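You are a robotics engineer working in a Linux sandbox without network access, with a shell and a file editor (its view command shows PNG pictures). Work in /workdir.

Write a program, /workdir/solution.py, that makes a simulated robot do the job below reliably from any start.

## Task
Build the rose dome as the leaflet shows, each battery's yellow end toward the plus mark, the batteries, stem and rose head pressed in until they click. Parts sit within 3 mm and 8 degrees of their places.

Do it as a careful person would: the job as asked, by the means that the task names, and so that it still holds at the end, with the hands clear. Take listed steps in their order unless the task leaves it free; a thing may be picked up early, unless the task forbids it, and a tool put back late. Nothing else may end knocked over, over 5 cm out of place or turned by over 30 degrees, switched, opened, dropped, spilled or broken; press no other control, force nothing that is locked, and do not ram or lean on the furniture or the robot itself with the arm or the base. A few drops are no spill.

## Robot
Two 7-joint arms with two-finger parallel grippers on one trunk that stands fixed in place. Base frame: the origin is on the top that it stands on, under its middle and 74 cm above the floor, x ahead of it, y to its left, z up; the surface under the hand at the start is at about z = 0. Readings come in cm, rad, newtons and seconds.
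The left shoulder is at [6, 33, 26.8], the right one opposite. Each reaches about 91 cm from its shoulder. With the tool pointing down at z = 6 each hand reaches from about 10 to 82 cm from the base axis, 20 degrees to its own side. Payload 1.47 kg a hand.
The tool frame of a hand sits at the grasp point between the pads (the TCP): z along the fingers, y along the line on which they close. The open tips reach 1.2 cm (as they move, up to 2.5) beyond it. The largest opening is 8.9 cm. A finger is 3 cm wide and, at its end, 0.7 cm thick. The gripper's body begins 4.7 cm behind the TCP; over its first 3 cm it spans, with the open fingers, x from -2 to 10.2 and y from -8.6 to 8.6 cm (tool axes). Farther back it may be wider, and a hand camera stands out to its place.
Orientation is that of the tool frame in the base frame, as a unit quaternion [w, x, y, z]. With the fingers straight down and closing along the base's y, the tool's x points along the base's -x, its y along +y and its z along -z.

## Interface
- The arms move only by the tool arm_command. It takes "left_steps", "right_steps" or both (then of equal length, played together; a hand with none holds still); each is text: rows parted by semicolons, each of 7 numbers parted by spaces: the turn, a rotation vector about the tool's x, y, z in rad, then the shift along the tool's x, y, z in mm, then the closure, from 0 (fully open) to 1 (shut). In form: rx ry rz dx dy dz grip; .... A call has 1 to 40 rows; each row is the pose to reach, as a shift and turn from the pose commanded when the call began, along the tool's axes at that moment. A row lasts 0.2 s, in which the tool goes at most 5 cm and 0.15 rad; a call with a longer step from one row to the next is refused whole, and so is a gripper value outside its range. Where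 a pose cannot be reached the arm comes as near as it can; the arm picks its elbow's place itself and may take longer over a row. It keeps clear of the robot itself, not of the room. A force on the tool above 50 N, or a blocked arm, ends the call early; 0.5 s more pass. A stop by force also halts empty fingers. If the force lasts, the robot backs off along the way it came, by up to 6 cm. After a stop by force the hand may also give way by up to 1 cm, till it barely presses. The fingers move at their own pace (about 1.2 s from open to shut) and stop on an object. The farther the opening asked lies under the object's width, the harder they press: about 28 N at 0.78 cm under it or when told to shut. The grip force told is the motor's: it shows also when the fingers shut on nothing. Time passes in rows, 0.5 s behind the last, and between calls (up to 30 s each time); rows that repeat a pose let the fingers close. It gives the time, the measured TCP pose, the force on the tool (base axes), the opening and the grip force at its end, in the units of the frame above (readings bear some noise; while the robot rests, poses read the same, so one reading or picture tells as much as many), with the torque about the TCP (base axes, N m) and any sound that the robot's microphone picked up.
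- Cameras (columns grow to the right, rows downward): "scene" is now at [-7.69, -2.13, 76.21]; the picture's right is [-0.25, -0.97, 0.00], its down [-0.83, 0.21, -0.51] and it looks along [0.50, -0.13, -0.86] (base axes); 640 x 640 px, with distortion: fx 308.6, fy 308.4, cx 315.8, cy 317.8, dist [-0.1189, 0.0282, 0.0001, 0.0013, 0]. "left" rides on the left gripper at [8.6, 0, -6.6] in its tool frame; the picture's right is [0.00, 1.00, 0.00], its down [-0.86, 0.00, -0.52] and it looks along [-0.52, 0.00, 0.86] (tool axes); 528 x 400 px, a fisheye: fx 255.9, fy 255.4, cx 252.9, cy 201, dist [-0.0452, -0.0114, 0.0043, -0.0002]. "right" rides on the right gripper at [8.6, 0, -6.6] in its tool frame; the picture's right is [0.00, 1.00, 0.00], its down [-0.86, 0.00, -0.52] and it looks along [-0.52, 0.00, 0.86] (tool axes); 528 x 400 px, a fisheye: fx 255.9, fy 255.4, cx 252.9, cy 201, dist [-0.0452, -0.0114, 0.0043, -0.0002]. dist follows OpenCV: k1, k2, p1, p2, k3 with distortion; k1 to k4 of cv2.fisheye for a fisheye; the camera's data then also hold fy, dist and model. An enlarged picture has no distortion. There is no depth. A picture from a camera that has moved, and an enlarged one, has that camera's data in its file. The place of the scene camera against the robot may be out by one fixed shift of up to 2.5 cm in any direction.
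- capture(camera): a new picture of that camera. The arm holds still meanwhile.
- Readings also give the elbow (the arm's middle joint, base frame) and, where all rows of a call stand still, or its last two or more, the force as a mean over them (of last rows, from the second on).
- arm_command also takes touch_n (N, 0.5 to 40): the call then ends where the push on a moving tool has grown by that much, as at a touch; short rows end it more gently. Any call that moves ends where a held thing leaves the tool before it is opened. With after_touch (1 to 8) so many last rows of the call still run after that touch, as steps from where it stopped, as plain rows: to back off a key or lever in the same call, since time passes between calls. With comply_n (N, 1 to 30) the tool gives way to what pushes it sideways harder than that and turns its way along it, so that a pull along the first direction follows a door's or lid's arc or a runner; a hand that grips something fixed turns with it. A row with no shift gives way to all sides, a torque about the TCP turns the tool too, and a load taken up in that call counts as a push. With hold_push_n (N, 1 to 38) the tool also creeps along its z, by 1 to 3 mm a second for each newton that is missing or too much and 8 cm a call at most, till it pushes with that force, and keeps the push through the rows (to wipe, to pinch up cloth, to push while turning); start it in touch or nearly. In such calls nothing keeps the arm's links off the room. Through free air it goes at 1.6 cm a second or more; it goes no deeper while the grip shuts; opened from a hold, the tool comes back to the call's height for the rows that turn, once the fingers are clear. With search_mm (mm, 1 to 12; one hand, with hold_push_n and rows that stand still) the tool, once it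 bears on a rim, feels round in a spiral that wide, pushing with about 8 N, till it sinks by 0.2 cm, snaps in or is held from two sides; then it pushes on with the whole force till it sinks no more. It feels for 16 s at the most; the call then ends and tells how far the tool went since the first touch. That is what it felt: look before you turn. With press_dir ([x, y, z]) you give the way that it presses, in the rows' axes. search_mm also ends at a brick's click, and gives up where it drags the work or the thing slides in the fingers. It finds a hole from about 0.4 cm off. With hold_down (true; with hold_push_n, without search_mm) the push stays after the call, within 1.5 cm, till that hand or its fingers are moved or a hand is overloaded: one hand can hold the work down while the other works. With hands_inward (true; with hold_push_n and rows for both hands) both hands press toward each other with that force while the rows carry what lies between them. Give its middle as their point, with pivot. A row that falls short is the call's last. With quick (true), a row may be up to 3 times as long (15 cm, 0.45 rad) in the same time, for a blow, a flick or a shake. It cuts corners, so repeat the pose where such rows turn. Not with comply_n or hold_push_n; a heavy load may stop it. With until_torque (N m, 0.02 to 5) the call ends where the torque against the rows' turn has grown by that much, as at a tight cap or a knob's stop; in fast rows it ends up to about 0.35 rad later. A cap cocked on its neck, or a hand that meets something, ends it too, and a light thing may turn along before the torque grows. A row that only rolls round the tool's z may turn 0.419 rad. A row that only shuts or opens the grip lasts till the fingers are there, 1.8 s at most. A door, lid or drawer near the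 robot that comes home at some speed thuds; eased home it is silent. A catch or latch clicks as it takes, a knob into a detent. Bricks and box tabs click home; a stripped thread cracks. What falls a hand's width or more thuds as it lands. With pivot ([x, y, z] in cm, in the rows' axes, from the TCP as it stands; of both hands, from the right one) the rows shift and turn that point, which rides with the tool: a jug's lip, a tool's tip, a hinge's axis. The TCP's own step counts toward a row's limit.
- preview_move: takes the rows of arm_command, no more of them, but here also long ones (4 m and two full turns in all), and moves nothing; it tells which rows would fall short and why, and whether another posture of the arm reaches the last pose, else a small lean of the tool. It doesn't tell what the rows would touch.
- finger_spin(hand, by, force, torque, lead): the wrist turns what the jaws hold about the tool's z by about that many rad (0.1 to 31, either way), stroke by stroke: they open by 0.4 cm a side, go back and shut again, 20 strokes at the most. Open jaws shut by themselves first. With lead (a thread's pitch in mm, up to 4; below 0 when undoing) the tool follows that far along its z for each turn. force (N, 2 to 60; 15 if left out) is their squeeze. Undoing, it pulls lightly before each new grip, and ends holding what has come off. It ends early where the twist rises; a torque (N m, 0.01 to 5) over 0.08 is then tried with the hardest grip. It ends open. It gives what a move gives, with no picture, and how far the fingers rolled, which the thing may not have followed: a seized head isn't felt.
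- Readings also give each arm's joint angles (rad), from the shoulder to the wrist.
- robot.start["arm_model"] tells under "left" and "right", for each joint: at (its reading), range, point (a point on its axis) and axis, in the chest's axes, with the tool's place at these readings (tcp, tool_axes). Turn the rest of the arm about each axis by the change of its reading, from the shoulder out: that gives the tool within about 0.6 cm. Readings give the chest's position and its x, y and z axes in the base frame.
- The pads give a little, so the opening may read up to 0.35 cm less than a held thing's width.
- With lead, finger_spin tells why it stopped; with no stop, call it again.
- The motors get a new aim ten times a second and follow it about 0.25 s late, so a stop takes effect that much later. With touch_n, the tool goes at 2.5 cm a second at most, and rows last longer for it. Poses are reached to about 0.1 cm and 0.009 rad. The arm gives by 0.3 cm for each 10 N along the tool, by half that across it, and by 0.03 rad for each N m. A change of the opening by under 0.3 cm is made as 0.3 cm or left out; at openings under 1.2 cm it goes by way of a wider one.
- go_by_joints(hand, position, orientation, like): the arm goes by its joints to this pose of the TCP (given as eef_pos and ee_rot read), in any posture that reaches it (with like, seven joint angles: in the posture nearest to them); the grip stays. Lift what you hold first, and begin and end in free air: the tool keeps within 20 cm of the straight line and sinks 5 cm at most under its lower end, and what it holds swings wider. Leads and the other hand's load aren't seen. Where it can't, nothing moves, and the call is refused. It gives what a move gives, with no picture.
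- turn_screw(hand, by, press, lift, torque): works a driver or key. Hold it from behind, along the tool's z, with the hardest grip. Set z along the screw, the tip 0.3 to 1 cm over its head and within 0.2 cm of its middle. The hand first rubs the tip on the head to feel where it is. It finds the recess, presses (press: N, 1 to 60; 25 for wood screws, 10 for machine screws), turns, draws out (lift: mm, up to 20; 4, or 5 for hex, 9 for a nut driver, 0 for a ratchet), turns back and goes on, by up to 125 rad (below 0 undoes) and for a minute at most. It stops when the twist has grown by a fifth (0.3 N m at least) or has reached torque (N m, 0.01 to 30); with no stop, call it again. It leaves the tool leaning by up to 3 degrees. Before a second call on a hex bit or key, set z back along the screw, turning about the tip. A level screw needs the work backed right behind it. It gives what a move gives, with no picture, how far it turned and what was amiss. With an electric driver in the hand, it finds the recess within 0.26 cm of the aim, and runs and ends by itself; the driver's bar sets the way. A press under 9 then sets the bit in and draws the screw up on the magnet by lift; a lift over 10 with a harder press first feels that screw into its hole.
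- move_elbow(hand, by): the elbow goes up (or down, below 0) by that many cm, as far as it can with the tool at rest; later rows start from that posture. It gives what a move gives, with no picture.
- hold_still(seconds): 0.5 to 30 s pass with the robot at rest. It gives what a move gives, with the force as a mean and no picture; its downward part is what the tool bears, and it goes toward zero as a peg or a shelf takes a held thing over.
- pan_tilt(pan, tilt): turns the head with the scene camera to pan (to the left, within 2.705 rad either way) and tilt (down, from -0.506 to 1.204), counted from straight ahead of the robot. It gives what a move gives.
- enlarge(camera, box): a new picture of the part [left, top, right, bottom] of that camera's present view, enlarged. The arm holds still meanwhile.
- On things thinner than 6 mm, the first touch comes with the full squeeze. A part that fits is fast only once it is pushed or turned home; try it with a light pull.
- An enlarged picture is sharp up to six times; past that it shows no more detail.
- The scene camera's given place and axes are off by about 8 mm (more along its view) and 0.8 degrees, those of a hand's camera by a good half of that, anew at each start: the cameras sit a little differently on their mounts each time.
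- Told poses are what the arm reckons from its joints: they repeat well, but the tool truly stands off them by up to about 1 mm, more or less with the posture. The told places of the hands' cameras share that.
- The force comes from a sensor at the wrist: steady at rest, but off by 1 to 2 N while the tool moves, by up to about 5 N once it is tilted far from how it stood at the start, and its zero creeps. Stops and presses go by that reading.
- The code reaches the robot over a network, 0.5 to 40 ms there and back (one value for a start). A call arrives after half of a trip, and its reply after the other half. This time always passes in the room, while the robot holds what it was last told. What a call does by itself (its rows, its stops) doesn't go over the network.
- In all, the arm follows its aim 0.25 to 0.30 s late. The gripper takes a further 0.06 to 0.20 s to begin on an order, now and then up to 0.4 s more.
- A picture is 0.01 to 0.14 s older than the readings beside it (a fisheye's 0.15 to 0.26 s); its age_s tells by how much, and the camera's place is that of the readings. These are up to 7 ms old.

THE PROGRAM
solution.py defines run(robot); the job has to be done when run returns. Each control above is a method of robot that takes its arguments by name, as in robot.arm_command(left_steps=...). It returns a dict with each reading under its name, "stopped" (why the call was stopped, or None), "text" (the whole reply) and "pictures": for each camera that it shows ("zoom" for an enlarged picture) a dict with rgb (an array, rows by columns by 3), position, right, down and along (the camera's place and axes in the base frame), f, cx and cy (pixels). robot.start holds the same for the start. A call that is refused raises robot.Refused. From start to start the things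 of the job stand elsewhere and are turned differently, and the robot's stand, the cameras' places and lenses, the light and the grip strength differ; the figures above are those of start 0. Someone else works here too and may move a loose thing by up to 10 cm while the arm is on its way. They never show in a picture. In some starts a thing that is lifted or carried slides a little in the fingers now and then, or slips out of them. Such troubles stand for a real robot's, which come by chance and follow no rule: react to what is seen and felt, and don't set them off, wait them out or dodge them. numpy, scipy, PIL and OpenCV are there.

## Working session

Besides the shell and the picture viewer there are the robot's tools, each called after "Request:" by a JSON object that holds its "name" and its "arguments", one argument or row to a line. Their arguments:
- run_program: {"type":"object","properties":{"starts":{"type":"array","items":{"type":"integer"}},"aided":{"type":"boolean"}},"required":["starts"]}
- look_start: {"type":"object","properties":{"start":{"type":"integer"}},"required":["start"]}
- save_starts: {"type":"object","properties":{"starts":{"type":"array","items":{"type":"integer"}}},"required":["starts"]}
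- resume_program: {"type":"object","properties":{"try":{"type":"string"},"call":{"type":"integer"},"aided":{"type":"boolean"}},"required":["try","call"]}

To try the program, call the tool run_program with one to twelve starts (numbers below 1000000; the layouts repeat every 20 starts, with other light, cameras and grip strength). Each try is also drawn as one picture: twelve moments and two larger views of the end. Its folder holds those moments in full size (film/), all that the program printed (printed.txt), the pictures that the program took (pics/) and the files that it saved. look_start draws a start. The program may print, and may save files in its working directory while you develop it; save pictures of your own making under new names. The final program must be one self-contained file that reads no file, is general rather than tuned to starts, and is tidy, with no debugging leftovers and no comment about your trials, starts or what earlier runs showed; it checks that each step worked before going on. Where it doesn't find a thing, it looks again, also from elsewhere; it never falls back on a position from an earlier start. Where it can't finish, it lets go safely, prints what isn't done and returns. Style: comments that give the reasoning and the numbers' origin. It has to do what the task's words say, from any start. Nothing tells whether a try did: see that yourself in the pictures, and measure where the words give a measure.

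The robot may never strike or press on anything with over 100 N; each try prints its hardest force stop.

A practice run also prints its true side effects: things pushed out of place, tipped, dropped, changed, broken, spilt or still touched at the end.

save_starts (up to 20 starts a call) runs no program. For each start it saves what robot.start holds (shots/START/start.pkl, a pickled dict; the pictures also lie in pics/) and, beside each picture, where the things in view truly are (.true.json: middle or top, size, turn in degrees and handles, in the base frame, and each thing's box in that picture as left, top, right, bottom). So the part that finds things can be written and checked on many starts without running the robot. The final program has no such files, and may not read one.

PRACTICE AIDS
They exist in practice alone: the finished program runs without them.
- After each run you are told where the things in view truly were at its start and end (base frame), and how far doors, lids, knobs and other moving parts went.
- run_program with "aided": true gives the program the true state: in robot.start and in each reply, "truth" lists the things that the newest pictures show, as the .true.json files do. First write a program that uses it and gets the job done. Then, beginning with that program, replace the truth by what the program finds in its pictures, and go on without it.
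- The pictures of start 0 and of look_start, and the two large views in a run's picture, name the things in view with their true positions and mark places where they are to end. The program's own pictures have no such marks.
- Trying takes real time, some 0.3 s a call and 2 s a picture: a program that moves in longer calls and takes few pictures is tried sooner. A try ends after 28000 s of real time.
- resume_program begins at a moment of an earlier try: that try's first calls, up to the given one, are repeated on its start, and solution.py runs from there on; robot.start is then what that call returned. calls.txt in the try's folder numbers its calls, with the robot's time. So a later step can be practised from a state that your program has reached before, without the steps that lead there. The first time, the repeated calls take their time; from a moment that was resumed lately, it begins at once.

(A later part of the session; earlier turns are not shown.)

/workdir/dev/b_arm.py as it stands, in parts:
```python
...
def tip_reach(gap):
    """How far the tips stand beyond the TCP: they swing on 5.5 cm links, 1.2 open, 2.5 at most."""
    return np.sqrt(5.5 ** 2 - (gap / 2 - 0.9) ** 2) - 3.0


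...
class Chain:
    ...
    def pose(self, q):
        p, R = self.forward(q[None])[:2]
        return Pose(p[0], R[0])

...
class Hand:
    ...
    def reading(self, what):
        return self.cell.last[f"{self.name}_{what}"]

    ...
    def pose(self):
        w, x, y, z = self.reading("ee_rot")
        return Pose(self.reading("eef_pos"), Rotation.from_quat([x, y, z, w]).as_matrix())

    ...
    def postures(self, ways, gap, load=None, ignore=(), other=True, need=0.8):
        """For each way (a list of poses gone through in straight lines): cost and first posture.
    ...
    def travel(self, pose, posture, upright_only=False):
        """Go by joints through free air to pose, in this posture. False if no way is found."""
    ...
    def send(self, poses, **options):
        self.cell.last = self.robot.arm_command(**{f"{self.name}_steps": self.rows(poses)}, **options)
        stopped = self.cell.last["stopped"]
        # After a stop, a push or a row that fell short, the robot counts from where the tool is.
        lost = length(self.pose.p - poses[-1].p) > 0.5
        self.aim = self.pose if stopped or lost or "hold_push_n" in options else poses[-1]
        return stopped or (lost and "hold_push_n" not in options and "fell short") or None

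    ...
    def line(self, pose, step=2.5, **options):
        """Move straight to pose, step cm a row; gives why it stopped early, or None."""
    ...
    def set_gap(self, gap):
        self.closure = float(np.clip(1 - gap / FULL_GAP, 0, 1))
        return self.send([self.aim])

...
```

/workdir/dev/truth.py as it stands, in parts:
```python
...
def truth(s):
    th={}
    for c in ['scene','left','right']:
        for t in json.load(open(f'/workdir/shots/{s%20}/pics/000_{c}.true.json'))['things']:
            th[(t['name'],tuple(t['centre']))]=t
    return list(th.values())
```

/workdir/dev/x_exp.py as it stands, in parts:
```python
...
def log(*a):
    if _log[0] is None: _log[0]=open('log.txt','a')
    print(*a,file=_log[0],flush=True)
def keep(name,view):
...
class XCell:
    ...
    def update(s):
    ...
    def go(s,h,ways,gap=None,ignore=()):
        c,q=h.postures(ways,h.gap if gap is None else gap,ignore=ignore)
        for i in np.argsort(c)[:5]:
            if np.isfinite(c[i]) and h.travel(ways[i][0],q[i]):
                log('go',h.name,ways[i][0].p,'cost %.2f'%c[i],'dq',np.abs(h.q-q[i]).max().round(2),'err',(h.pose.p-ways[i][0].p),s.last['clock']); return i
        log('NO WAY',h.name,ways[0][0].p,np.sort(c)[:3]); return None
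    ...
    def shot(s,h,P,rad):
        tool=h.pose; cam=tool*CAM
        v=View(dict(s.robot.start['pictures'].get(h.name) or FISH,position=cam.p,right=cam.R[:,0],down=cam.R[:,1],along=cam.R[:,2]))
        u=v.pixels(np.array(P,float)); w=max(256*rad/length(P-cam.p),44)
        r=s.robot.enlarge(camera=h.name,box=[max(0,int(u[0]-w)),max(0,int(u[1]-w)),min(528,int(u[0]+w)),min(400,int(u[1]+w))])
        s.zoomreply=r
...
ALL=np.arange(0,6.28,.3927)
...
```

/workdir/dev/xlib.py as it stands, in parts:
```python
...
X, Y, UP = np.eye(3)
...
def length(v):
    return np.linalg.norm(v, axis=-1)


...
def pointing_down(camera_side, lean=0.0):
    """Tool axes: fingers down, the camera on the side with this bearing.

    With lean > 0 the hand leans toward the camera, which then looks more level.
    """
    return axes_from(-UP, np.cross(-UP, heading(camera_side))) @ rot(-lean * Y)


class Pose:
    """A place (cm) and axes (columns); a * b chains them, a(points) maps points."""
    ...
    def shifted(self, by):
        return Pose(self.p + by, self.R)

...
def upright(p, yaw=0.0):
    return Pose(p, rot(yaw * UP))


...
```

```bash
cd /workdir; cat dev/c_cam.py dev/d_parts.py dev/x_exp.py dev/mkx.sh dev/mont.py dev/truth.py
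```

```text
# ---------------------------------------------------------------- pictures

class View:
    """A picture with its camera: maps points of the base frame to pixels and back."""

    def __init__(self, picture, mount=Pose(), tool=None, gap=FULL_GAP):
        self.rgb, self.tool, self.gap = picture["rgb"], tool, gap
        axes = np.column_stack([picture[k] for k in ("right", "down", "along")])
        self.told = Pose(picture["position"], Rotation.from_matrix(axes).as_matrix())
        self.camera = self.told * mount
        self.focal = np.array([picture["f"], picture.get("fy", picture["f"])])
        self.centre = np.array([picture["cx"], picture["cy"]])
        self.model, self.dist = picture.get("model"), picture.get("dist")
        self.size = np.array(self.rgb.shape[1::-1])

    def pixels(self, points, camera=None):
        c = (camera or self.camera).inverse()(points)
        flat = c[..., :2] / np.maximum(c[..., 2:], 1e-3)
        k = self.dist
        if self.model == "fisheye":
            angle = np.arctan2(length(c[..., :2]), c[..., 2])
            flat = unit(c[..., :2]) * (angle * np.polyval([*k[::-1], 1], angle ** 2))[..., None]
        elif k is not None:
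            a, b, r2 = flat[..., 0], flat[..., 1], np.minimum((flat ** 2).sum(-1), 4)
            s = np.polyval([k[4], k[1], k[0], 1], r2)
            flat = np.stack([a * s + 2 * k[2] * a * b + k[3] * (r2 + 2 * a * a),
                             b * s + k[2] * (r2 + 2 * b * b) + 2 * k[3] * a * b], -1)
        return flat * self.focal + self.centre

    def rays(self, pixels):
        """Directions through these pixels; for enlarged pictures, which have no distortion."""
        flat = (np.asarray(pixels, float) - self.centre) / self.focal
        return unit(np.concatenate([flat, np.ones_like(flat[..., :1])], -1)) @ self.camera.R.T

    def on_level(self, pixels, z):
        rays = self.rays(pixels)
        return self.camera.p + rays * ((z - self.camera.p[2]) / rays[..., 2:])

    @cached_property
    def shades(self):
        """Log of the colours, so that a step between two colours is the same in any light."""
        return np.log(cv2.GaussianBlur(self.rgb.astype(np.float32), (0, 0), 1.0) + 10)

    def scale(self, point):
        """Pixels per cm at this point."""
        return self.focal[0] / (self.camera.axis @ (point - self.camera.p))

    def shows(self, points):
        """Which points lie in the picture and not behind one of the camera's own fingers."""
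        pixels = self.pixels(points)
        seen = ((pixels > 3) & (pixels < self.size - 4)).all(-1)
        if self.tool is not None:
            back, tip = self.tool.inverse(), tip_reach(self.gap)
            eye = back(self.camera.p)
            way = back(points) - eye + 1e-9
            for side in (1, -1):
                corners = np.array([[-FINGER_HALF - 0.1, side * (self.gap / 2 - 0.04), -9],
                                    [FINGER_HALF + 0.1, side * (self.gap / 2 + 1.3), tip + 0.1]])
                hits = (corners[:, None] - eye) / way.reshape(-1, 3)
                enter, leave = hits.min(0).max(1), hits.max(0).min(1)
                seen &= ~((enter < leave) & (enter < 1.03)).reshape(seen.shape)
        return seen


def sample(image, pixels):
    pixels = np.asarray(pixels, np.float32)
    return cv2.remap(image, pixels[..., 0], pixels[..., 1], cv2.INTER_LINEAR,
                     borderMode=cv2.BORDER_REPLICATE)


# ---------------------------------------------------------------- fitting outlines

# An outline is a function from the eye's place, in the thing's own frame, to rows of 12
# numbers: a point on a visible edge, the edge's direction, the way out of the shape, and
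# a cue, weights on log red, green and blue whose sum is higher inside than outside.
DARK = np.array([-0.33, -0.33, -0.33])
BRIGHT = -DARK
YELLOW = np.array([0.4, 0.4, -0.8])
GREEN = np.array([-1.0, 0.8, -0.2])
RED = np.array([0.8, -0.9, -0.1])
ANY = np.zeros(3)   # any change of colour


def edge_rows(points, along, out, cue):
    return np.hstack([np.broadcast_to(a, np.shape(points)) for a in (points, along, out, cue)])


def rim(z, radius, cue, eye=None, side=1, middle=(0, 0), n=40):
    """A level circle; with eye only its near half (side 1) or far half (side -1)."""
    out = heading(np.arange(n) * TURN / n)
    if eye is not None:
        out = out[side * (out @ eye - radius) > 0.1 * length(eye[:2])]
    return edge_rows(at_height(middle, z) + radius * out, np.cross(UP, out), out, cue)


def stroke(a, b, out, cue, n=10):
    """A straight edge from a to b."""
    a, b = np.array(a, float), np.array(b, float)
    return edge_rows(a + np.linspace(0.08, 0.92, n)[:, None] * (b - a), unit(b - a), out, cue)


def flanks(low, high, radius, cue, eye, n=10):
    """The two straight sides of an upright cylinder; none when it is seen end on."""
    if length(eye[:2]) < max(1.5 * radius, 0.15 * abs(eye[2])):
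        return np.zeros((0, 12))
    spread = np.arccos(radius / length(eye[:2]))
    outs = heading(bearing(eye) + np.array([spread, -spread]))
    return np.vstack([stroke(radius * out + low * UP, radius * out + high * UP, out, cue, n)
                      for out in outs])


def in_picture(view, pose, outline):
    """The outline's visible rows, with their pixels and outward normals in the picture."""
    rows = outline(pose.inverse()(view.camera.p))
    rows = rows[view.shows(pose(rows[:, :3]))]
    pixels = view.pixels(pose(rows[:, :3]))
    along, out = (view.pixels(pose(rows[:, :3] + 0.01 * rows[:, k:k + 3])) - pixels for k in (3, 6))
    normals = unit(along)[:, ::-1] * [1, -1]
    return rows, pixels, normals * np.sign((normals * out).sum(1, keepdims=True))


def contrast(steps, cues):
    """How well colour steps (inside minus outside; last axis) agree with their cues."""
    return np.where(cues.any(-1), (steps * cues).sum(-1), length(steps) * 0.58)


def find_edges(view, pose, outline, reach):
    """For each outline point the best edge within reach cm, across the outline.

    Gives the points, the edges' pixels, their normals and their weights (0: no edge).
    """
    rows, pixels, normals = in_picture(view, pose, outline)
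    if not len(rows):
        return rows[:, :3], pixels, normals, np.zeros(0)
    span = max(reach * view.scale(pose.p), 3.5)
    pitch = max(0.5, span / 30)
    across = np.arange(-span - 3 * pitch, span + 3 * pitch, pitch)
    grid = pixels[:, None] + across[:, None] * normals[:, None]
    sideways = normals[:, None, ::-1] * [1, -1]
    profile = sum(sample(view.shades, grid + s * sideways) for s in (-1.5, 0, 1.5)) / 3
    blur = max(1.0, pitch)
    # Scaled so that a sharp edge gives about the size of its step.
    steps = -ndimage.gaussian_filter1d(profile, blur / pitch, axis=1, order=1) * (3 + 2 * blur) / pitch
    strength = contrast(steps, rows[:, None, 9:])
    peaks = (strength[:, 1:-1] >= strength[:, :-2]) & (strength[:, 1:-1] > strength[:, 2:])
    merit = np.sqrt(np.maximum(strength[:, 1:-1], 0)) * peaks * np.exp(-(across[1:-1] / span) ** 2)
    best, each = merit.argmax(1) + 1, np.arange(len(rows))
    left, top, right = (strength[each, best + k] for k in (-1, 0, 1))
    offset = across[best] + pitch * np.clip((left - right) / (2 * (left - 2 * top + right) - 1e-9), -1, 1)
    weights = np.clip((top - 0.05) / 0.12, 0, 1) * (merit.max(1) > 0)
    return rows[:, :3], pixels + offset[:, None] * normals, normals, weights


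def solve_edges(misses, weights, spread, tolerance, start):
    """Robust Gauss-Newton: the numbers, expected within spread of 0, that make misses small."""
    x = start.copy()
    for _ in range(4):
        miss = misses(x)
        J = np.column_stack([(misses(x + 1e-4 * e) - miss) / 1e-4 for e in np.eye(len(x))])
        # Neighbouring edge points err together, so each counts as a quarter of a measurement.
        w = weights / (1 + (miss / tolerance) ** 2) ** 2 / (2 * tolerance) ** 2
        x -= np.linalg.solve(J.T @ (J * w[:, None]) + np.diag(spread ** -2.0),
                             J.T @ (w * miss) + x / spread ** 2)
    return x


def fit(views, outline, guess, spread, reach=0.3, frame=np.eye(3)):
    """Move the pose guess till the outline lies on the edges in all views.

    spread: how far the guess may be off along (cm) and about (rad) the axes of frame.
    Gives the pose and the share of the outline that has an edge on it.
    """
    def moved(x):
        return Pose(guess.p + frame @ x[:3], rot(frame @ x[3:]) @ guess.R)

    def misses(x):
        pose = moved(x)
        return np.concatenate([((view.pixels(pose(points)) - pixels) * normals).sum(1)
                               / view.scale(guess.p)
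                               for view, (points, pixels, normals, _) in zip(views, found)])

    x, finest = np.zeros(6), 1.0 / min(view.scale(guess.p) for view in views)
    for share in (1, 0.7, 0.45, 0.3, 0.2, 0.2):
        found = [find_edges(view, moved(x), outline, reach * share) for view in views]
        weights = np.concatenate([f[3] for f in found])
        if weights.sum() < 6:
            return guess, 0.0
        x = solve_edges(misses, weights, np.array(spread, float), max(reach * share / 3, finest), x)
    return moved(x), float(np.mean(weights * (np.abs(misses(x)) < max(0.035, 1.5 * finest))))


def search(view, outline, guesses, reach, level=UP):
    """Slide each guess across the picture by up to reach cm; gives the best pose and its score.

    The shift is made in the plane at right angles to level.
    """
    scale = view.scale(guesses[0].p)
    shrink = max(1.0, reach * scale / 40, scale / 30)
    image = cv2.GaussianBlur(view.shades, (0, 0), 0.6 * shrink)
    n = int(reach * scale / shrink) + 1
    shifts = np.mgrid[-n:n + 1, -n:n + 1].reshape(2, -1).T * shrink
    shifts = shifts[length(shifts) <= reach * scale + shrink]
    best = guesses[0], 0.0
    for guess in guesses:
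        rows, pixels, normals = in_picture(view, guess, outline)
        if len(rows) < 8:
            continue
        grid, side = pixels[:, None] + shifts, 1.5 * shrink * normals[:, None]
        strength = contrast(sample(image, grid - side) - sample(image, grid + side), rows[:, None, 9:])
        score = np.tanh(strength / 0.25).mean(0)
        if score.max() > best[1]:
            anchor = guess(rows[:, :3].mean(0))
            ray = view.rays(view.pixels(anchor) + shifts[score.argmax()])
            reached = view.camera.p + ray * (level @ (anchor - view.camera.p)) / (level @ ray)
            best = guess.shifted(reached - anchor), float(score.max())
    return best


def calibrate(views, poses, outline):
    """The camera's true pose in its told frame, from views of one thing that stands on the table.

    poses: the thing as fitted in each view alone, which pins down its edges there.
    Gives that mount and the thing's pose.
    """
    found = [find_edges(view, pose, outline, 0.06) for view, pose in zip(views, poses)]

    def unpack(x):
        return Pose(x[:3], rot(x[3:6])), upright(at_height(poses[0].p, 0) + x[6:9], poses[0].yaw + x[9])

    def misses(x):
        mount, pose = unpack(x)
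        return np.concatenate([((view.pixels(pose(points), view.told * mount) - pixels) * normals).sum(1)
                               / view.scale(poses[0].p)
                               for view, (points, pixels, normals, _) in zip(views, found)])

    # A mount is off by about 5 mm and half a degree; the arm knows the table's height to 1 mm.
    spread = np.array([0.5, 0.5, 0.5, 0.01, 0.01, 0.01, 2, 2, 0.03, 0.2])
    x = np.zeros(10)
    for tolerance in (1.0, 0.3, 0.1):
        x = solve_edges(misses, np.concatenate([f[3] for f in found]), spread, tolerance, x)
    return unpack(x)


# ---------------------------------------------------------------- the parts

# Sizes are in cm, measured on the parts with the calibrated hand cameras. Each part's frame
# has its origin in the middle of its foot and z up, as it stands in the finished dome.
DECK, POST_TOP, POST_R = 2.4, 6.4, 0.675   # base: its deck and the post in the middle
MARK_X, MARK_R = 3.41, 1.065               # the plus mark lies toward +x, the minus toward -x
CRADLE_Y, CRADLE_Z = 2.9, 2.63             # the floors of the two battery cradles


def base_outline(eye):
    rows = [rim(DECK, MARK_R, YELLOW, middle=(MARK_X, 0)), rim(DECK, MARK_R, GREEN, middle=(-MARK_X, 0)),
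            rim(POST_TOP, POST_R, DARK, eye, -1, n=24), flanks(DECK + 0.5, POST_TOP, POST_R, DARK, eye)]
    for y in (CRADLE_Y, -CRADLE_Y):
        for side in (1, -1):
            z = DECK if side * (eye[1] - y) > 0 else CRADLE_Z
            edge = y + side * 0.675
            rows.append(stroke((-1.3, edge, z), (1.3, edge, z), side * Y, DARK, 6))
    return np.vstack(rows)


# scratch cell for experiments with the truth
import pickle, time
from PIL import Image
np.set_printoptions(precision=3,suppress=True,linewidth=200)
_log=[None]
def log(*a):
    if _log[0] is None: _log[0]=open('log.txt','a')
    print(*a,file=_log[0],flush=True)
def keep(name,view):
    Image.fromarray(view.rgb).save(name+'.png'); pickle.dump({k:((v.p,v.R) if isinstance(v,Pose) else v) for k,v in view.__dict__.items() if k!='shades'},open(name+'.pkl','wb'))
def load(name):
    v=View.__new__(View); d=pickle.load(open(name,'rb'))
    v.__dict__={k:(Pose(*x) if k in('told','camera','tool') and x is not None else x) for k,x in d.items()}; v.__dict__.setdefault('gap',8.88); return v
CAM=Pose([8.62,0,-6.55],Rotation.from_matrix(np.array([[0,1,0],[-.856,0,-.517],[-.517,0,.856]]).T).as_matrix())
class XCell:
    def __init__(s,robot):
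        s.robot=robot; s.last=robot.start; s.hands=[Hand(s,'left'),Hand(s,'right')]; s.L,s.Rt=s.hands
        s.obs={'table':lambda p:p[...,2],'wall':lambda p:76-p[...,0],'mast':cylinder([0,0],5,4.5),'neck':cylinder([0,0],3.5,8),'bar':block(Pose([-1,0,9]),np.array([8,2.5,1.5])),'post':block(Pose([-9,0,45],rot(-.26*Y)),np.array([2.5,2,37]))}
        s.T={}
        s.update()
    def update(s):
        k=0
        for t in s.last.get('truth',[]):
            n=t['name'].split()[-1]
            if n=='battery': n+=str(k); k+=1
            if n=='block': continue
            s.T[n]=t; c=np.array(t['centre']); sz=np.array(t['size'])
            if n in('base','cover','dome','stem','ring','head'): s.obs[n]=cylinder(c,sz[0]/2,c[2]+sz[2]/2)
            elif n=='leaflet':
                P=upright(c,np.radians(t['yaw'])+np.pi/2); s.obs[n]=block(P*Pose([6,0,-6],rot(.62*Y)),np.array([6,21,18]))
            else: s.obs[n]=block(upright(c,np.radians(t['yaw'])),sz/2)
    def obstacles(s,ignore=()): return [o for n,o in s.obs.items() if n not in ignore]
    def go(s,h,ways,gap=None,ignore=()):
        c,q=h.postures(ways,h.gap if gap is None else gap,ignore=ignore)
        for i in np.argsort(c)[:5]:
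            if np.isfinite(c[i]) and h.travel(ways[i][0],q[i]):
                log('go',h.name,ways[i][0].p,'cost %.2f'%c[i],'dq',np.abs(h.q-q[i]).max().round(2),'err',(h.pose.p-ways[i][0].p),s.last['clock']); return i
        log('NO WAY',h.name,ways[0][0].p,np.sort(c)[:3]); return None
    def park(s,h):
        sg=1 if h.name=='left' else -1
        s.go(h,[[Pose([14,sg*68,36],pointing_down(a))] for a in np.arange(0,6.28,.5)])
    def shot(s,h,P,rad):
        tool=h.pose; cam=tool*CAM
        v=View(dict(s.robot.start['pictures'].get(h.name) or FISH,position=cam.p,right=cam.R[:,0],down=cam.R[:,1],along=cam.R[:,2]))
        u=v.pixels(np.array(P,float)); w=max(256*rad/length(P-cam.p),44)
        r=s.robot.enlarge(camera=h.name,box=[max(0,int(u[0]-w)),max(0,int(u[1]-w)),min(528,int(u[0]+w)),min(400,int(u[1]+w))])
        s.zoomreply=r
        return View(r['pictures']['zoom'],h.mount,tool,h.gap)
    def look(s,h,P,dist,elev,sides,rad,name=None):
        # camera looks at P from bearing side at this elevation
        ways=[]
        for a in sides:
            d=heading(a)*np.cos(elev)+UP*np.sin(elev)
            R=pointing_down(a,np.radians(58.9)-elev)
            ways.append([Pose(np.array(P)+d*dist-R@CAM.p,R)])
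        if s.go(h,ways) is None: return None
        v=s.shot(h,np.array(P,float),rad)
        if name: keep(name,v)
        return v
FISH=dict(rgb=np.zeros((400,528,3),np.uint8),f=255.9,fy=255.4,cx=252.9,cy=201,dist=np.array([-0.0452,-0.0114,0.0043,-0.0002]),model='fisheye')
ALL=np.arange(0,6.28,.3927)

def draw(view,pose,outline,name=None,im=None,col=(255,0,255)):
    im=view.rgb.copy() if im is None else im
    for u in in_picture(view,pose,outline)[1]: cv2.circle(im,(int(round(u[0]*16)),int(round(u[1]*16))),20,col,-1,cv2.LINE_AA,4)
    if name: Image.fromarray(im).save(name+'.png')
    return im
def xcal(c,h,tag=''):
    t=c.T['base']; B=upright(at_height(t['centre'],0),np.radians(t['yaw'])); V=[];P=[]
    out=bearing(B.p-h.chain.shoulder)
    for k,(a,e,d,off) in enumerate([(-2.0,59,24,0),(-1.0,80,22,9),(0,59,30,-11),(0,45,20,0),(1.0,75,26,-9),(2.0,59,22,9)]):
        ways=[]
        for da in (0,.3,-.3,.6,-.6):
            s=out+a+da; e_=np.radians(e); dd=heading(s)*np.cos(e_)+UP*np.sin(e_); R=pointing_down(s,np.radians(58.9)-e_)
            ways.append([Pose(B.p+3*UP+dd*d-R@CAM.p+off*R[:,1],R)])
        for w in ways:
            if c.go(h,[w]) is not None: break
        else: continue
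        v=c.shot(h,B.p+3*UP,6.5); keep(f'cal{h.name}{k}{tag}',v)
        p,_=search(v,base_outline,[B],1.5); p,s=fit([v],base_outline,p,[1,1,1,.05,.05,.1]); V.append(v);P.append(p); log('  view',k,p.p,round(s,2))
    h.mount,B=calibrate(V,P,base_outline); log('MOUNT',h.name,h.mount.p,rotvec(h.mount.R),'base',B.p,np.degrees(B.yaw).round(2),'true',t['centre'],t['yaw'])
    return B
#!/bin/bash
# usage: mkx.sh <<EOF (experiment body)
cd /workdir; cat dev/a_geom.py dev/b_arm.py dev/c_cam.py $(ls dev/d_*.py 2>/dev/null) dev/x_exp.py > dev/xlib.py; cat dev/xlib.py - > solution.py; python3 -c "import solution"
import sys
from PIL import Image,ImageDraw
# usage: mont.py out cols size [rot] files...
out,cols,size=sys.argv[1],int(sys.argv[2]),int(sys.argv[3]); fs=sys.argv[4:]; rot=False
if fs[0]=='rot': rot=True; fs=fs[1:]
W=Image.new('RGB',(cols*size,size*((len(fs)+cols-1)//cols)))
for i,f in enumerate(fs):
    im=Image.open(f).convert('RGB')
    if rot: im=im.rotate(180)
    s=size/max(im.size); im=im.resize((int(im.size[0]*s),int(im.size[1]*s)),Image.LANCZOS)
    ImageDraw.Draw(im).text((2,2),'/'.join(f.split('/')[-2:])[-34:-4],fill=(255,0,255))
    W.paste(im,(size*(i%cols),size*(i//cols)))
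W.save(out)
import json,pickle
def truth(s):
    th={}
    for c in ['scene','left','right']:
        for t in json.load(open(f'/workdir/shots/{s%20}/pics/000_{c}.true.json'))['things']:
            th[(t['name'],tuple(t['centre']))]=t
    return list(th.values())
```

```bash
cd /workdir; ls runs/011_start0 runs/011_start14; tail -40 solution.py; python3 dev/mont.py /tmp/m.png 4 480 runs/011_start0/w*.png
```

```text
runs/011_start0:
calls.txt
film
film.png
log.txt
pics
printed.txt
solution.py
w0.pkl
w0.png
w1.pkl
w1.png
w2.pkl
w2.png
w3.pkl
w3.png
w4.pkl
w4.png
w5.pkl
w5.png
w6.pkl
w6.png
wl.pkl
wl.png

runs/011_start14:
calls.txt
film
film.png
log.txt
pics
printed.txt
solution.py
w0.pkl
w0.png
w1.pkl
w1.png
w2.pkl
w2.png
w3.pkl
w3.png
w4.pkl
w4.png
w5.pkl
w5.png
w6.pkl
w6.png
wl.pkl
wl.png
        return v
FISH=dict(rgb=np.zeros((400,528,3),np.uint8),f=255.9,fy=255.4,cx=252.9,cy=201,dist=np.array([-0.0452,-0.0114,0.0043,-0.0002]),model='fisheye')
ALL=np.arange(0,6.28,.3927)

def draw(view,pose,outline,name=None,im=None,col=(255,0,255)):
    im=view.rgb.copy() if im is None else im
    for u in in_picture(view,pose,outline)[1]: cv2.circle(im,(int(round(u[0]*16)),int(round(u[1]*16))),20,col,-1,cv2.LINE_AA,4)
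    if name: Image.fromarray(im).save(name+'.png')
    return im
def xcal(c,h,tag=''):
    t=c.T['base']; B=upright(at_height(t['centre'],0),np.radians(t['yaw'])); V=[];P=[]
    out=bearing(B.p-h.chain.shoulder)
    for k,(a,e,d,off) in enumerate([(-2.0,59,24,0),(-1.0,80,22,9),(0,59,30,-11),(0,45,20,0),(1.0,75,26,-9),(2.0,59,22,9)]):
        ways=[]
        for da in (0,.3,-.3,.6,-.6):
            s=out+a+da; e_=np.radians(e); dd=heading(s)*np.cos(e_)+UP*np.sin(e_); R=pointing_down(s,np.radians(58.9)-e_)
            ways.append([Pose(B.p+3*UP+dd*d-R@CAM.p+off*R[:,1],R)])
        for w in ways:
            if c.go(h,[w]) is not None: break
        else: continue
        v=c.shot(h,B.p+3*UP,6.5); keep(f'cal{h.name}{k}{tag}',v)
        p,_=search(v,base_outline,[B],1.5); p,s=fit([v],base_outline,p,[1,1,1,.05,.05,.1]); V.append(v);P.append(p); log('  view',k,p.p,round(s,2))
    h.mount,B=calibrate(V,P,base_outline); log('MOUNT',h.name,h.mount.p,rotvec(h.mount.R),'base',B.p,np.degrees(B.yaw).round(2),'true',t['centre'],t['yaw'])
    return B
def run(robot):
    c=XCell(robot); L,R=c.hands
    c.obs={k:c.obs[k] for k in('table','wall','mast','neck','bar','post')}
    for h in c.hands: h.line(Pose(at_height(h.aim.p,38),h.aim.R),step=4)
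    c.obs['slab']=lambda p:np.where(np.hypot(p[...,0]-6,np.abs(p[...,1])-33)<15,50,p[...,2]-27)
    def park(h):
        sg=1 if h.name=='left' else -1
        log('park',h.go([[Pose([-4,sg*74,38],pointing_down(a))] for a in ALL]),h.q)
    def top(h,x,y,name):
        ok=h.go_look([np.array([x,y,55.])],np.array([x,y,0.])); log(name,ok,h.q,c.last['clock'])
        keep(name,h.shot(np.array([x,y,0.]),34))
    park(R)
    top(L,52,40,'w0'); top(L,24,48,'w1'); top(L,20,6,'w2')
    P=np.array([62,-3,12.]); log(L.go_look([np.array([22,0,50.])],P)); keep('wl',L.shot(P,45))
    park(L)
    top(R,46,-2,'w3'); top(R,46,-36,'w4'); top(R,24,-50,'w5'); top(R,14,-14,'w6')
```

View /tmp/m.png

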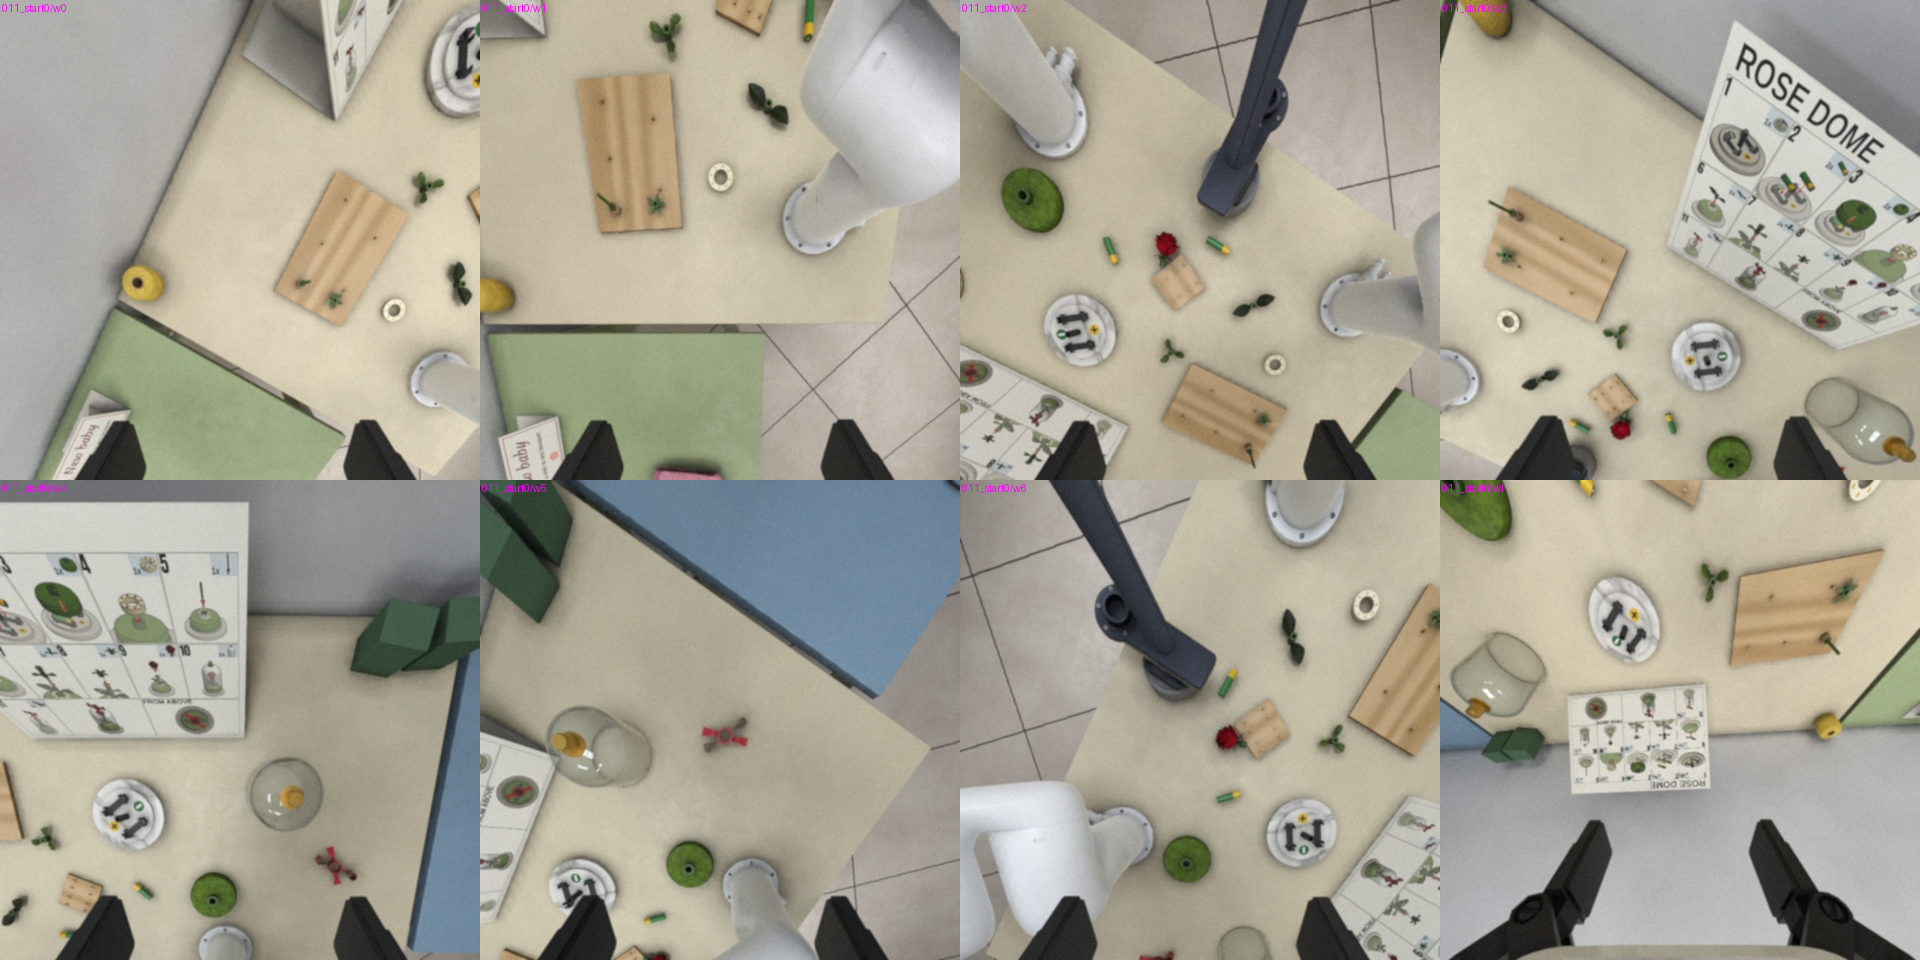

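View /workdir/start0/pics/000_scene.png

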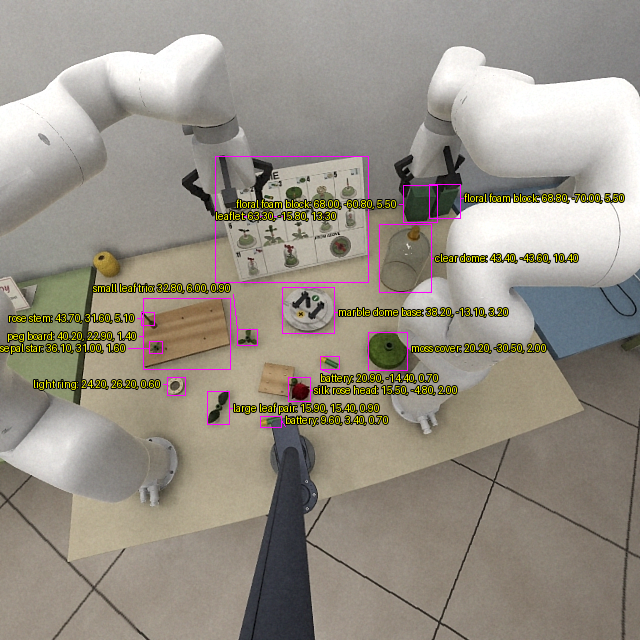

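```bash
cd /workdir; python3 - <<'E'
import sys; sys.path.insert(0,'dev')
from truth import truth
import numpy as np
for s in range(20):
    o=[]
    for t in truth(s):
        n=t['name'].split()[-1]
        if n in('block','leaflet','twine','ball'): continue
        c=t['centre']; o.append(f"{n[:4]}{c[0]:.0f},{c[1]:.0f}")
    print(s,' '.join(sorted(o)))
print(truth(0)[0], [t for t in truth(0) if 'head' in t['name'] or 'batt' in t['name']])
E
```

```text
0 base38,-13 batt10,3 batt21,-14 boar40,23 bow27,-57 cove20,-30 dome43,-44 head16,-5 pair16,15 ring24,26 star36,31 stem44,32 trio33,6
1 base33,2 batt16,1 batt47,5 boar44,36 bow33,-33 cove17,-16 dome39,-15 head58,44 pair19,31 rest28,20 ring29,28 star49,12 stem48,44 trio35,47
2 base22,-1 batt25,48 batt37,10 boar46,40 bow23,-31 cove44,-6 dome48,-33 head31,28 pair42,50 rest29,27 ring34,44 star50,10 stem50,48 trio43,22
3 base43,2 batt22,-8 batt28,-7 boar44,36 bow30,-20 cove11,-12 dome45,-24 head32,18 pair9,13 rest26,21 ring64,32 star45,19 stem48,44 trio34,56
4 base22,-12 batt26,1 batt35,-12 boar39,26 bow16,-51 cove3,-22 dome42,-43 head49,34 pair43,8 ring38,-27 star38,-5 stem43,34 trio34,45
5 base39,-12 batt12,-1 batt41,4 boar45,34 bow29,-35 cove20,-20 dome44,-36 head22,16 pair31,30 rest22,16 ring22,-0 star8,14 stem48,42 trio44,38
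6 base28,-10 batt19,18 batt31,8 boar39,26 bow21,-50 cove8,-17 dome32,-35 head18,23 pair43,0 rest23,10 ring14,3 star61,29 stem43,34 trio44,12
7 base35,-6 batt35,-22 batt62,25 boar44,26 bow30,-40 cove24,-24 dome46,-28 head23,21 pair38,35 rest16,-0 ring49,-14 star33,11 stem48,34 trio19,0
8 base37,6 batt23,-2 batt27,25 boar45,35 bow31,-28 cove16,-18 dome47,-33 head9,12 pair29,40 rest17,10 ring31,32 star28,20 stem50,43 trio50,33
9 base19,-7 batt23,-25 batt45,-6 boar46,28 bow17,-43 cove47,-22 dome50,-41 head50,14 pair30,38 rest28,10 ring22,22 star9,8 stem50,37 trio46,27
10 base37,14 batt23,11 batt51,22 boar44,46 bow15,-15 cove17,-0 dome48,-20 head58,45 pair58,51 rest28,30 ring35,-10 star18,40 stem48,54 trio33,32
11 base36,-2 batt30,-14 batt44,12 boar50,33 bow31,-43 cove18,-22 dome47,-26 head60,30 pair46,42 rest28,14 ring11,7 star22,24 stem53,42 trio36,24
12 base23,-12 batt18,5 batt36,4 boar48,29 bow19,-44 cove28,-30 dome44,-22 head29,28 pair43,27 rest28,10 ring52,5 star41,-6 stem50,38 trio40,10
13 base37,-11 batt23,-10 batt26,7 boar38,34 bow38,-38 cove12,-13 dome56,-32 head50,13 pair25,38 rest28,14 ring55,24 star64,31 stem44,41 trio30,27
14 base15,10 batt19,-12 batt39,7 boar39,43 bow21,-29 cove35,-6 dome45,-29 head29,34 pair36,19 rest23,28 ring29,8 star16,37 stem44,51 trio20,48
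15 base35,5 batt42,17 batt48,2 boar44,36 bow20,-10 cove37,-14 dome55,-30 head55,47 pair17,30 rest28,20 ring49,-16 star50,14 stem48,44 trio60,38
16 base28,-2 batt14,11 batt45,9 boar38,31 bow27,-37 cove5,-16 dome43,-36 head34,28 pair56,27 rest23,14 ring39,-18 star44,-6 stem42,40 trio40,20
17 base35,-12 batt43,6 batt50,2 boar44,25 bow40,-56 cove25,-32 dome41,-30 head20,17 pair61,26 rest25,12 ring16,-11 star70,22 stem47,34 trio25,31
18 base22,6 batt41,16 batt42,-0 boar44,36 bow30,-24 cove46,-15 dome51,-34 head32,30 pair40,27 rest29,25 ring15,21 star59,30 stem48,44 trio27,45
19 base36,13 batt42,26 batt48,18 boar44,44 bow10,-13 cove40,-3 dome38,-19 head26,48 pair50,34 rest28,30 ring20,4 star24,16 stem48,52 trio18,37
{'name': 'marble dome base', 'centre': [38.2, -13.1, 3.2], 'size': [14.8, 14.8, 6.4], 'yaw': 128.0, 'tilt': 0, 'foot_top_z': [0.0, 6.4], 'box': [382, 35, 470, 142]} [{'name': 'battery', 'centre': [20.9, -14.4, 0.7], 'size': [4.9, 1.4, 1.5], 'yaw': 47.0, 'tilt': 0, 'foot_top_z': [0.0, 1.5], 'box': [410, -14, 440, 19]}, {'name': 'battery', 'centre': [9.6, 3.4, 0.7], 'size': [4.9, 1.4, 1.5], 'yaw': 90.0, 'tilt': 0, 'foot_top_z': [0.0, 1.5]}, {'name': 'silk rose head', 'centre': [15.5, -4.8, 2.0], 'size': [5.1, 5.1, 6.3], 'yaw': 95.0, 'tilt': 78, 'foot_top_z': [-2.1, 6.2], 'box': [438, -20, 479, 25]}]
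```

```bash
cd /workdir; cat >> dev/x_exp.py <<'E'

def st(h,tag=''):
    r=h.cell.last
    log(tag,'p',h.pose.p,'gap',h.gap,'ff',h.reading('finger_force'),'F',h.force,'M',h.reading('moment'),'stop',r['stopped'],{k:v for k,v in r.items() if k not in('text','pictures','truth','stopped','chest position','chest axes','head pan, tilt') and not k.startswith(('left','right'))})
def tpose(t):
    c=np.array(t['centre']); return upright([c[0],c[1],t['foot_top_z'][0]],np.radians(t['yaw']))
def look_truth(c,cam='scene',show=()):
    c.last=dict(c.last,truth=c.robot.capture(camera=cam)['truth']); c.update()
    for t in c.last['truth']:
        if any(s in t['name'] for s in show): log('   TRUTH',t['name'],t['centre'],t['yaw'],t['tilt'],t['foot_top_z'])
def xplan(c,hands,P,grips,seats,gap,up,ignore=(),hover=8):
    best=None
    for h in hands:
        ways=[[(P*g).shifted(hover*UP),P*g] for g in grips]
        c1,q1=h.postures(ways,gap,ignore=ignore,other=False)
        ways2=[[(s*g).shifted(up*UP),s*g] for g in grips for s in seats]
        c2,q2=h.postures(ways2,gap,ignore=('base','cover','stem','ring','dome','pair','trio','star','head')+tuple(ignore),other=False)
        tot=c1[:,None]+c2.reshape(len(grips),-1); i,j=np.unravel_index(tot.argmin(),tot.shape)
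        if best is None or tot[i,j]<best[0]: best=(tot[i,j],h,grips[i],seats[j],q1[i],q2[i*len(seats)+j])
    log('plan',best[0],best[1].name)
    return best[1:]
def xpark(c,h):
    sg=1 if h.name=='left' else -1
    if length(h.pose.p-[-4,sg*74,38])>5: h.go([[Pose([-4,sg*74,38],pointing_down(a))] for a in ALL])
def grip_at(tipz,gap,yaw,lean=0.,shift=(0,0,0)):
    R=pointing_down(yaw,lean); return Pose(np.array(shift)+tipz*UP-R[:,2]*tip_reach(gap),R)
def xpick(c,h,P,g,q,gap,close,hover=8,lift=10):
    xpark(c,h.other); h.set_gap(gap)
    assert h.travel((P*g).shifted(hover*UP),q)
    h.line((P*g).shifted(1.5*UP)); h.line(P*g,step=.5,touch_n=8); st(h,'down')
    h.set_gap(close); st(h,'closed'); h.line(h.aim.shifted(lift*UP),step=1.5); st(h,'lifted')
E
dev/mkx.sh <<'E'
def run(robot):
    c=XCell(robot); B=tpose(c.T['base']); log(c.T.keys())
    for k,y in enumerate((2.9,-2.9)):
        n=f'battery{k}'; P=tpose(c.T[n]); P.p[2]=0
        grips=[grip_at(.25,1.45,a) for a in (0,np.pi)]
        seat=B*Pose([0,y,2.63])
        h,g,seat,q1,q2=xplan(c,c.hands,P,grips,[seat],3,6,ignore=[n])
        xpick(c,h,P,g,q1,3.0,0); c.obs.pop(n)
        T=seat*g
        assert h.travel(T.shifted(6*UP),q2); keep(f'b{k}',h.shot(seat.p,7))
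        h.line(T.shifted(2*UP)); h.line(T.shifted(-.3*UP),step=.2,touch_n=4); st(h,'touch'); log('above seat',h.pose.p-T.p)
        keep(f'b{k}t',h.shot(seat.p,5))
        for f in (10,20,30,38):
            h.send([h.aim]*5,hold_push_n=f); st(h,f'push{f}'); log('above seat',h.pose.p-T.p)
            if 'click' in c.last['text']: break
        log(c.last['text'])
        h.line(h.aim.shifted(.1*UP)); h.set_gap(2.0); st(h,'open'); h.line(h.aim.shifted(8*UP)); st(h,'up'); keep(f'b{k}u',h.shot(seat.p,6))
        T0=dict(c.T); look_truth(c,h.name,['battery','base']); c.T=T0
E
```

```text
(no output)
```

Request:
{"name": "run_program", "arguments": {
  "starts": [7],
  "aided": true
}}

```text
start 7: the program ran to its end; ended at 66 s after 44 calls; force stops 0; side effects: none; picture: runs/012_start7/film.png
truly, at the start (base frame, cm): marble dome base middle [35.3, -5.9, 3.2], turned -105.0 degrees; moss cover middle [24.0, -24.3, 2.0], turned 170.0 degrees; light ring middle [49.3, -14.1, 0.6], turned -114.0 degrees; large leaf pair middle [37.8, 35.4, 1.9], turned 38.0 degrees; small leaf trio middle [19.1, 0.2, 1.7], turned 66.0 degrees; sepal star middle [32.6, 11.4, 0.6], turned 79.0 degrees; clear dome middle [46.1, -28.0, 10.4], turned -1.0 degrees; satin bow middle [29.9, -40.0, 1.4], turned -153.0 degrees; battery middle [35.4, -21.6, 0.7], turned -40.0 degrees; battery middle [61.9, 25.4, 0.7], turned 120.0 degrees; rose stem middle [47.8, 34.0, 5.1], turned -90.0 degrees; silk rose head middle [23.4, 20.9, 2.0], turned -109.0 degrees; peg board middle [43.8, 25.5, 1.4], turned -90.0 degrees; leaflet middle [66.3, -3.3, 13.3], turned -87.0 degrees; battery rest middle [16.1, -0.3, 0.6], turned -87.0 degrees
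truly, at the end (base frame, cm): marble dome base middle [35.1, -5.8, 3.2], turned -105.0 degrees; moss cover middle [24.0, -24.3, 2.0], turned 170.0 degrees; light ring middle [49.3, -14.1, 0.6], turned -114.0 degrees; large leaf pair middle [37.8, 35.4, 1.9], turned 38.0 degrees; small leaf trio middle [19.0, 0.2, 1.7], turned 67.0 degrees; sepal star middle [32.6, 11.4, 0.6], turned 79.0 degrees; clear dome middle [46.9, -28.4, 10.4], turned -1.0 degrees; satin bow middle [29.9, -40.0, 1.4], turned -153.0 degrees; battery middle [35.4, -21.6, 0.7], turned -40.0 degrees; battery middle [20.7, 4.4, 0.7], turned -87.0 degrees; rose stem middle [47.8, 34.0, 5.1], turned -90.0 degrees; silk rose head middle [23.4, 20.9, 2.0], turned -109.0 degrees; battery rest middle [16.0, -0.3, 0.6], turned -86.0 degrees; leaflet middle [67.1, -2.9, 13.3], turned -90.0 degrees; peg board middle [43.8, 25.5, 1.4], turned -90.0 degrees
```

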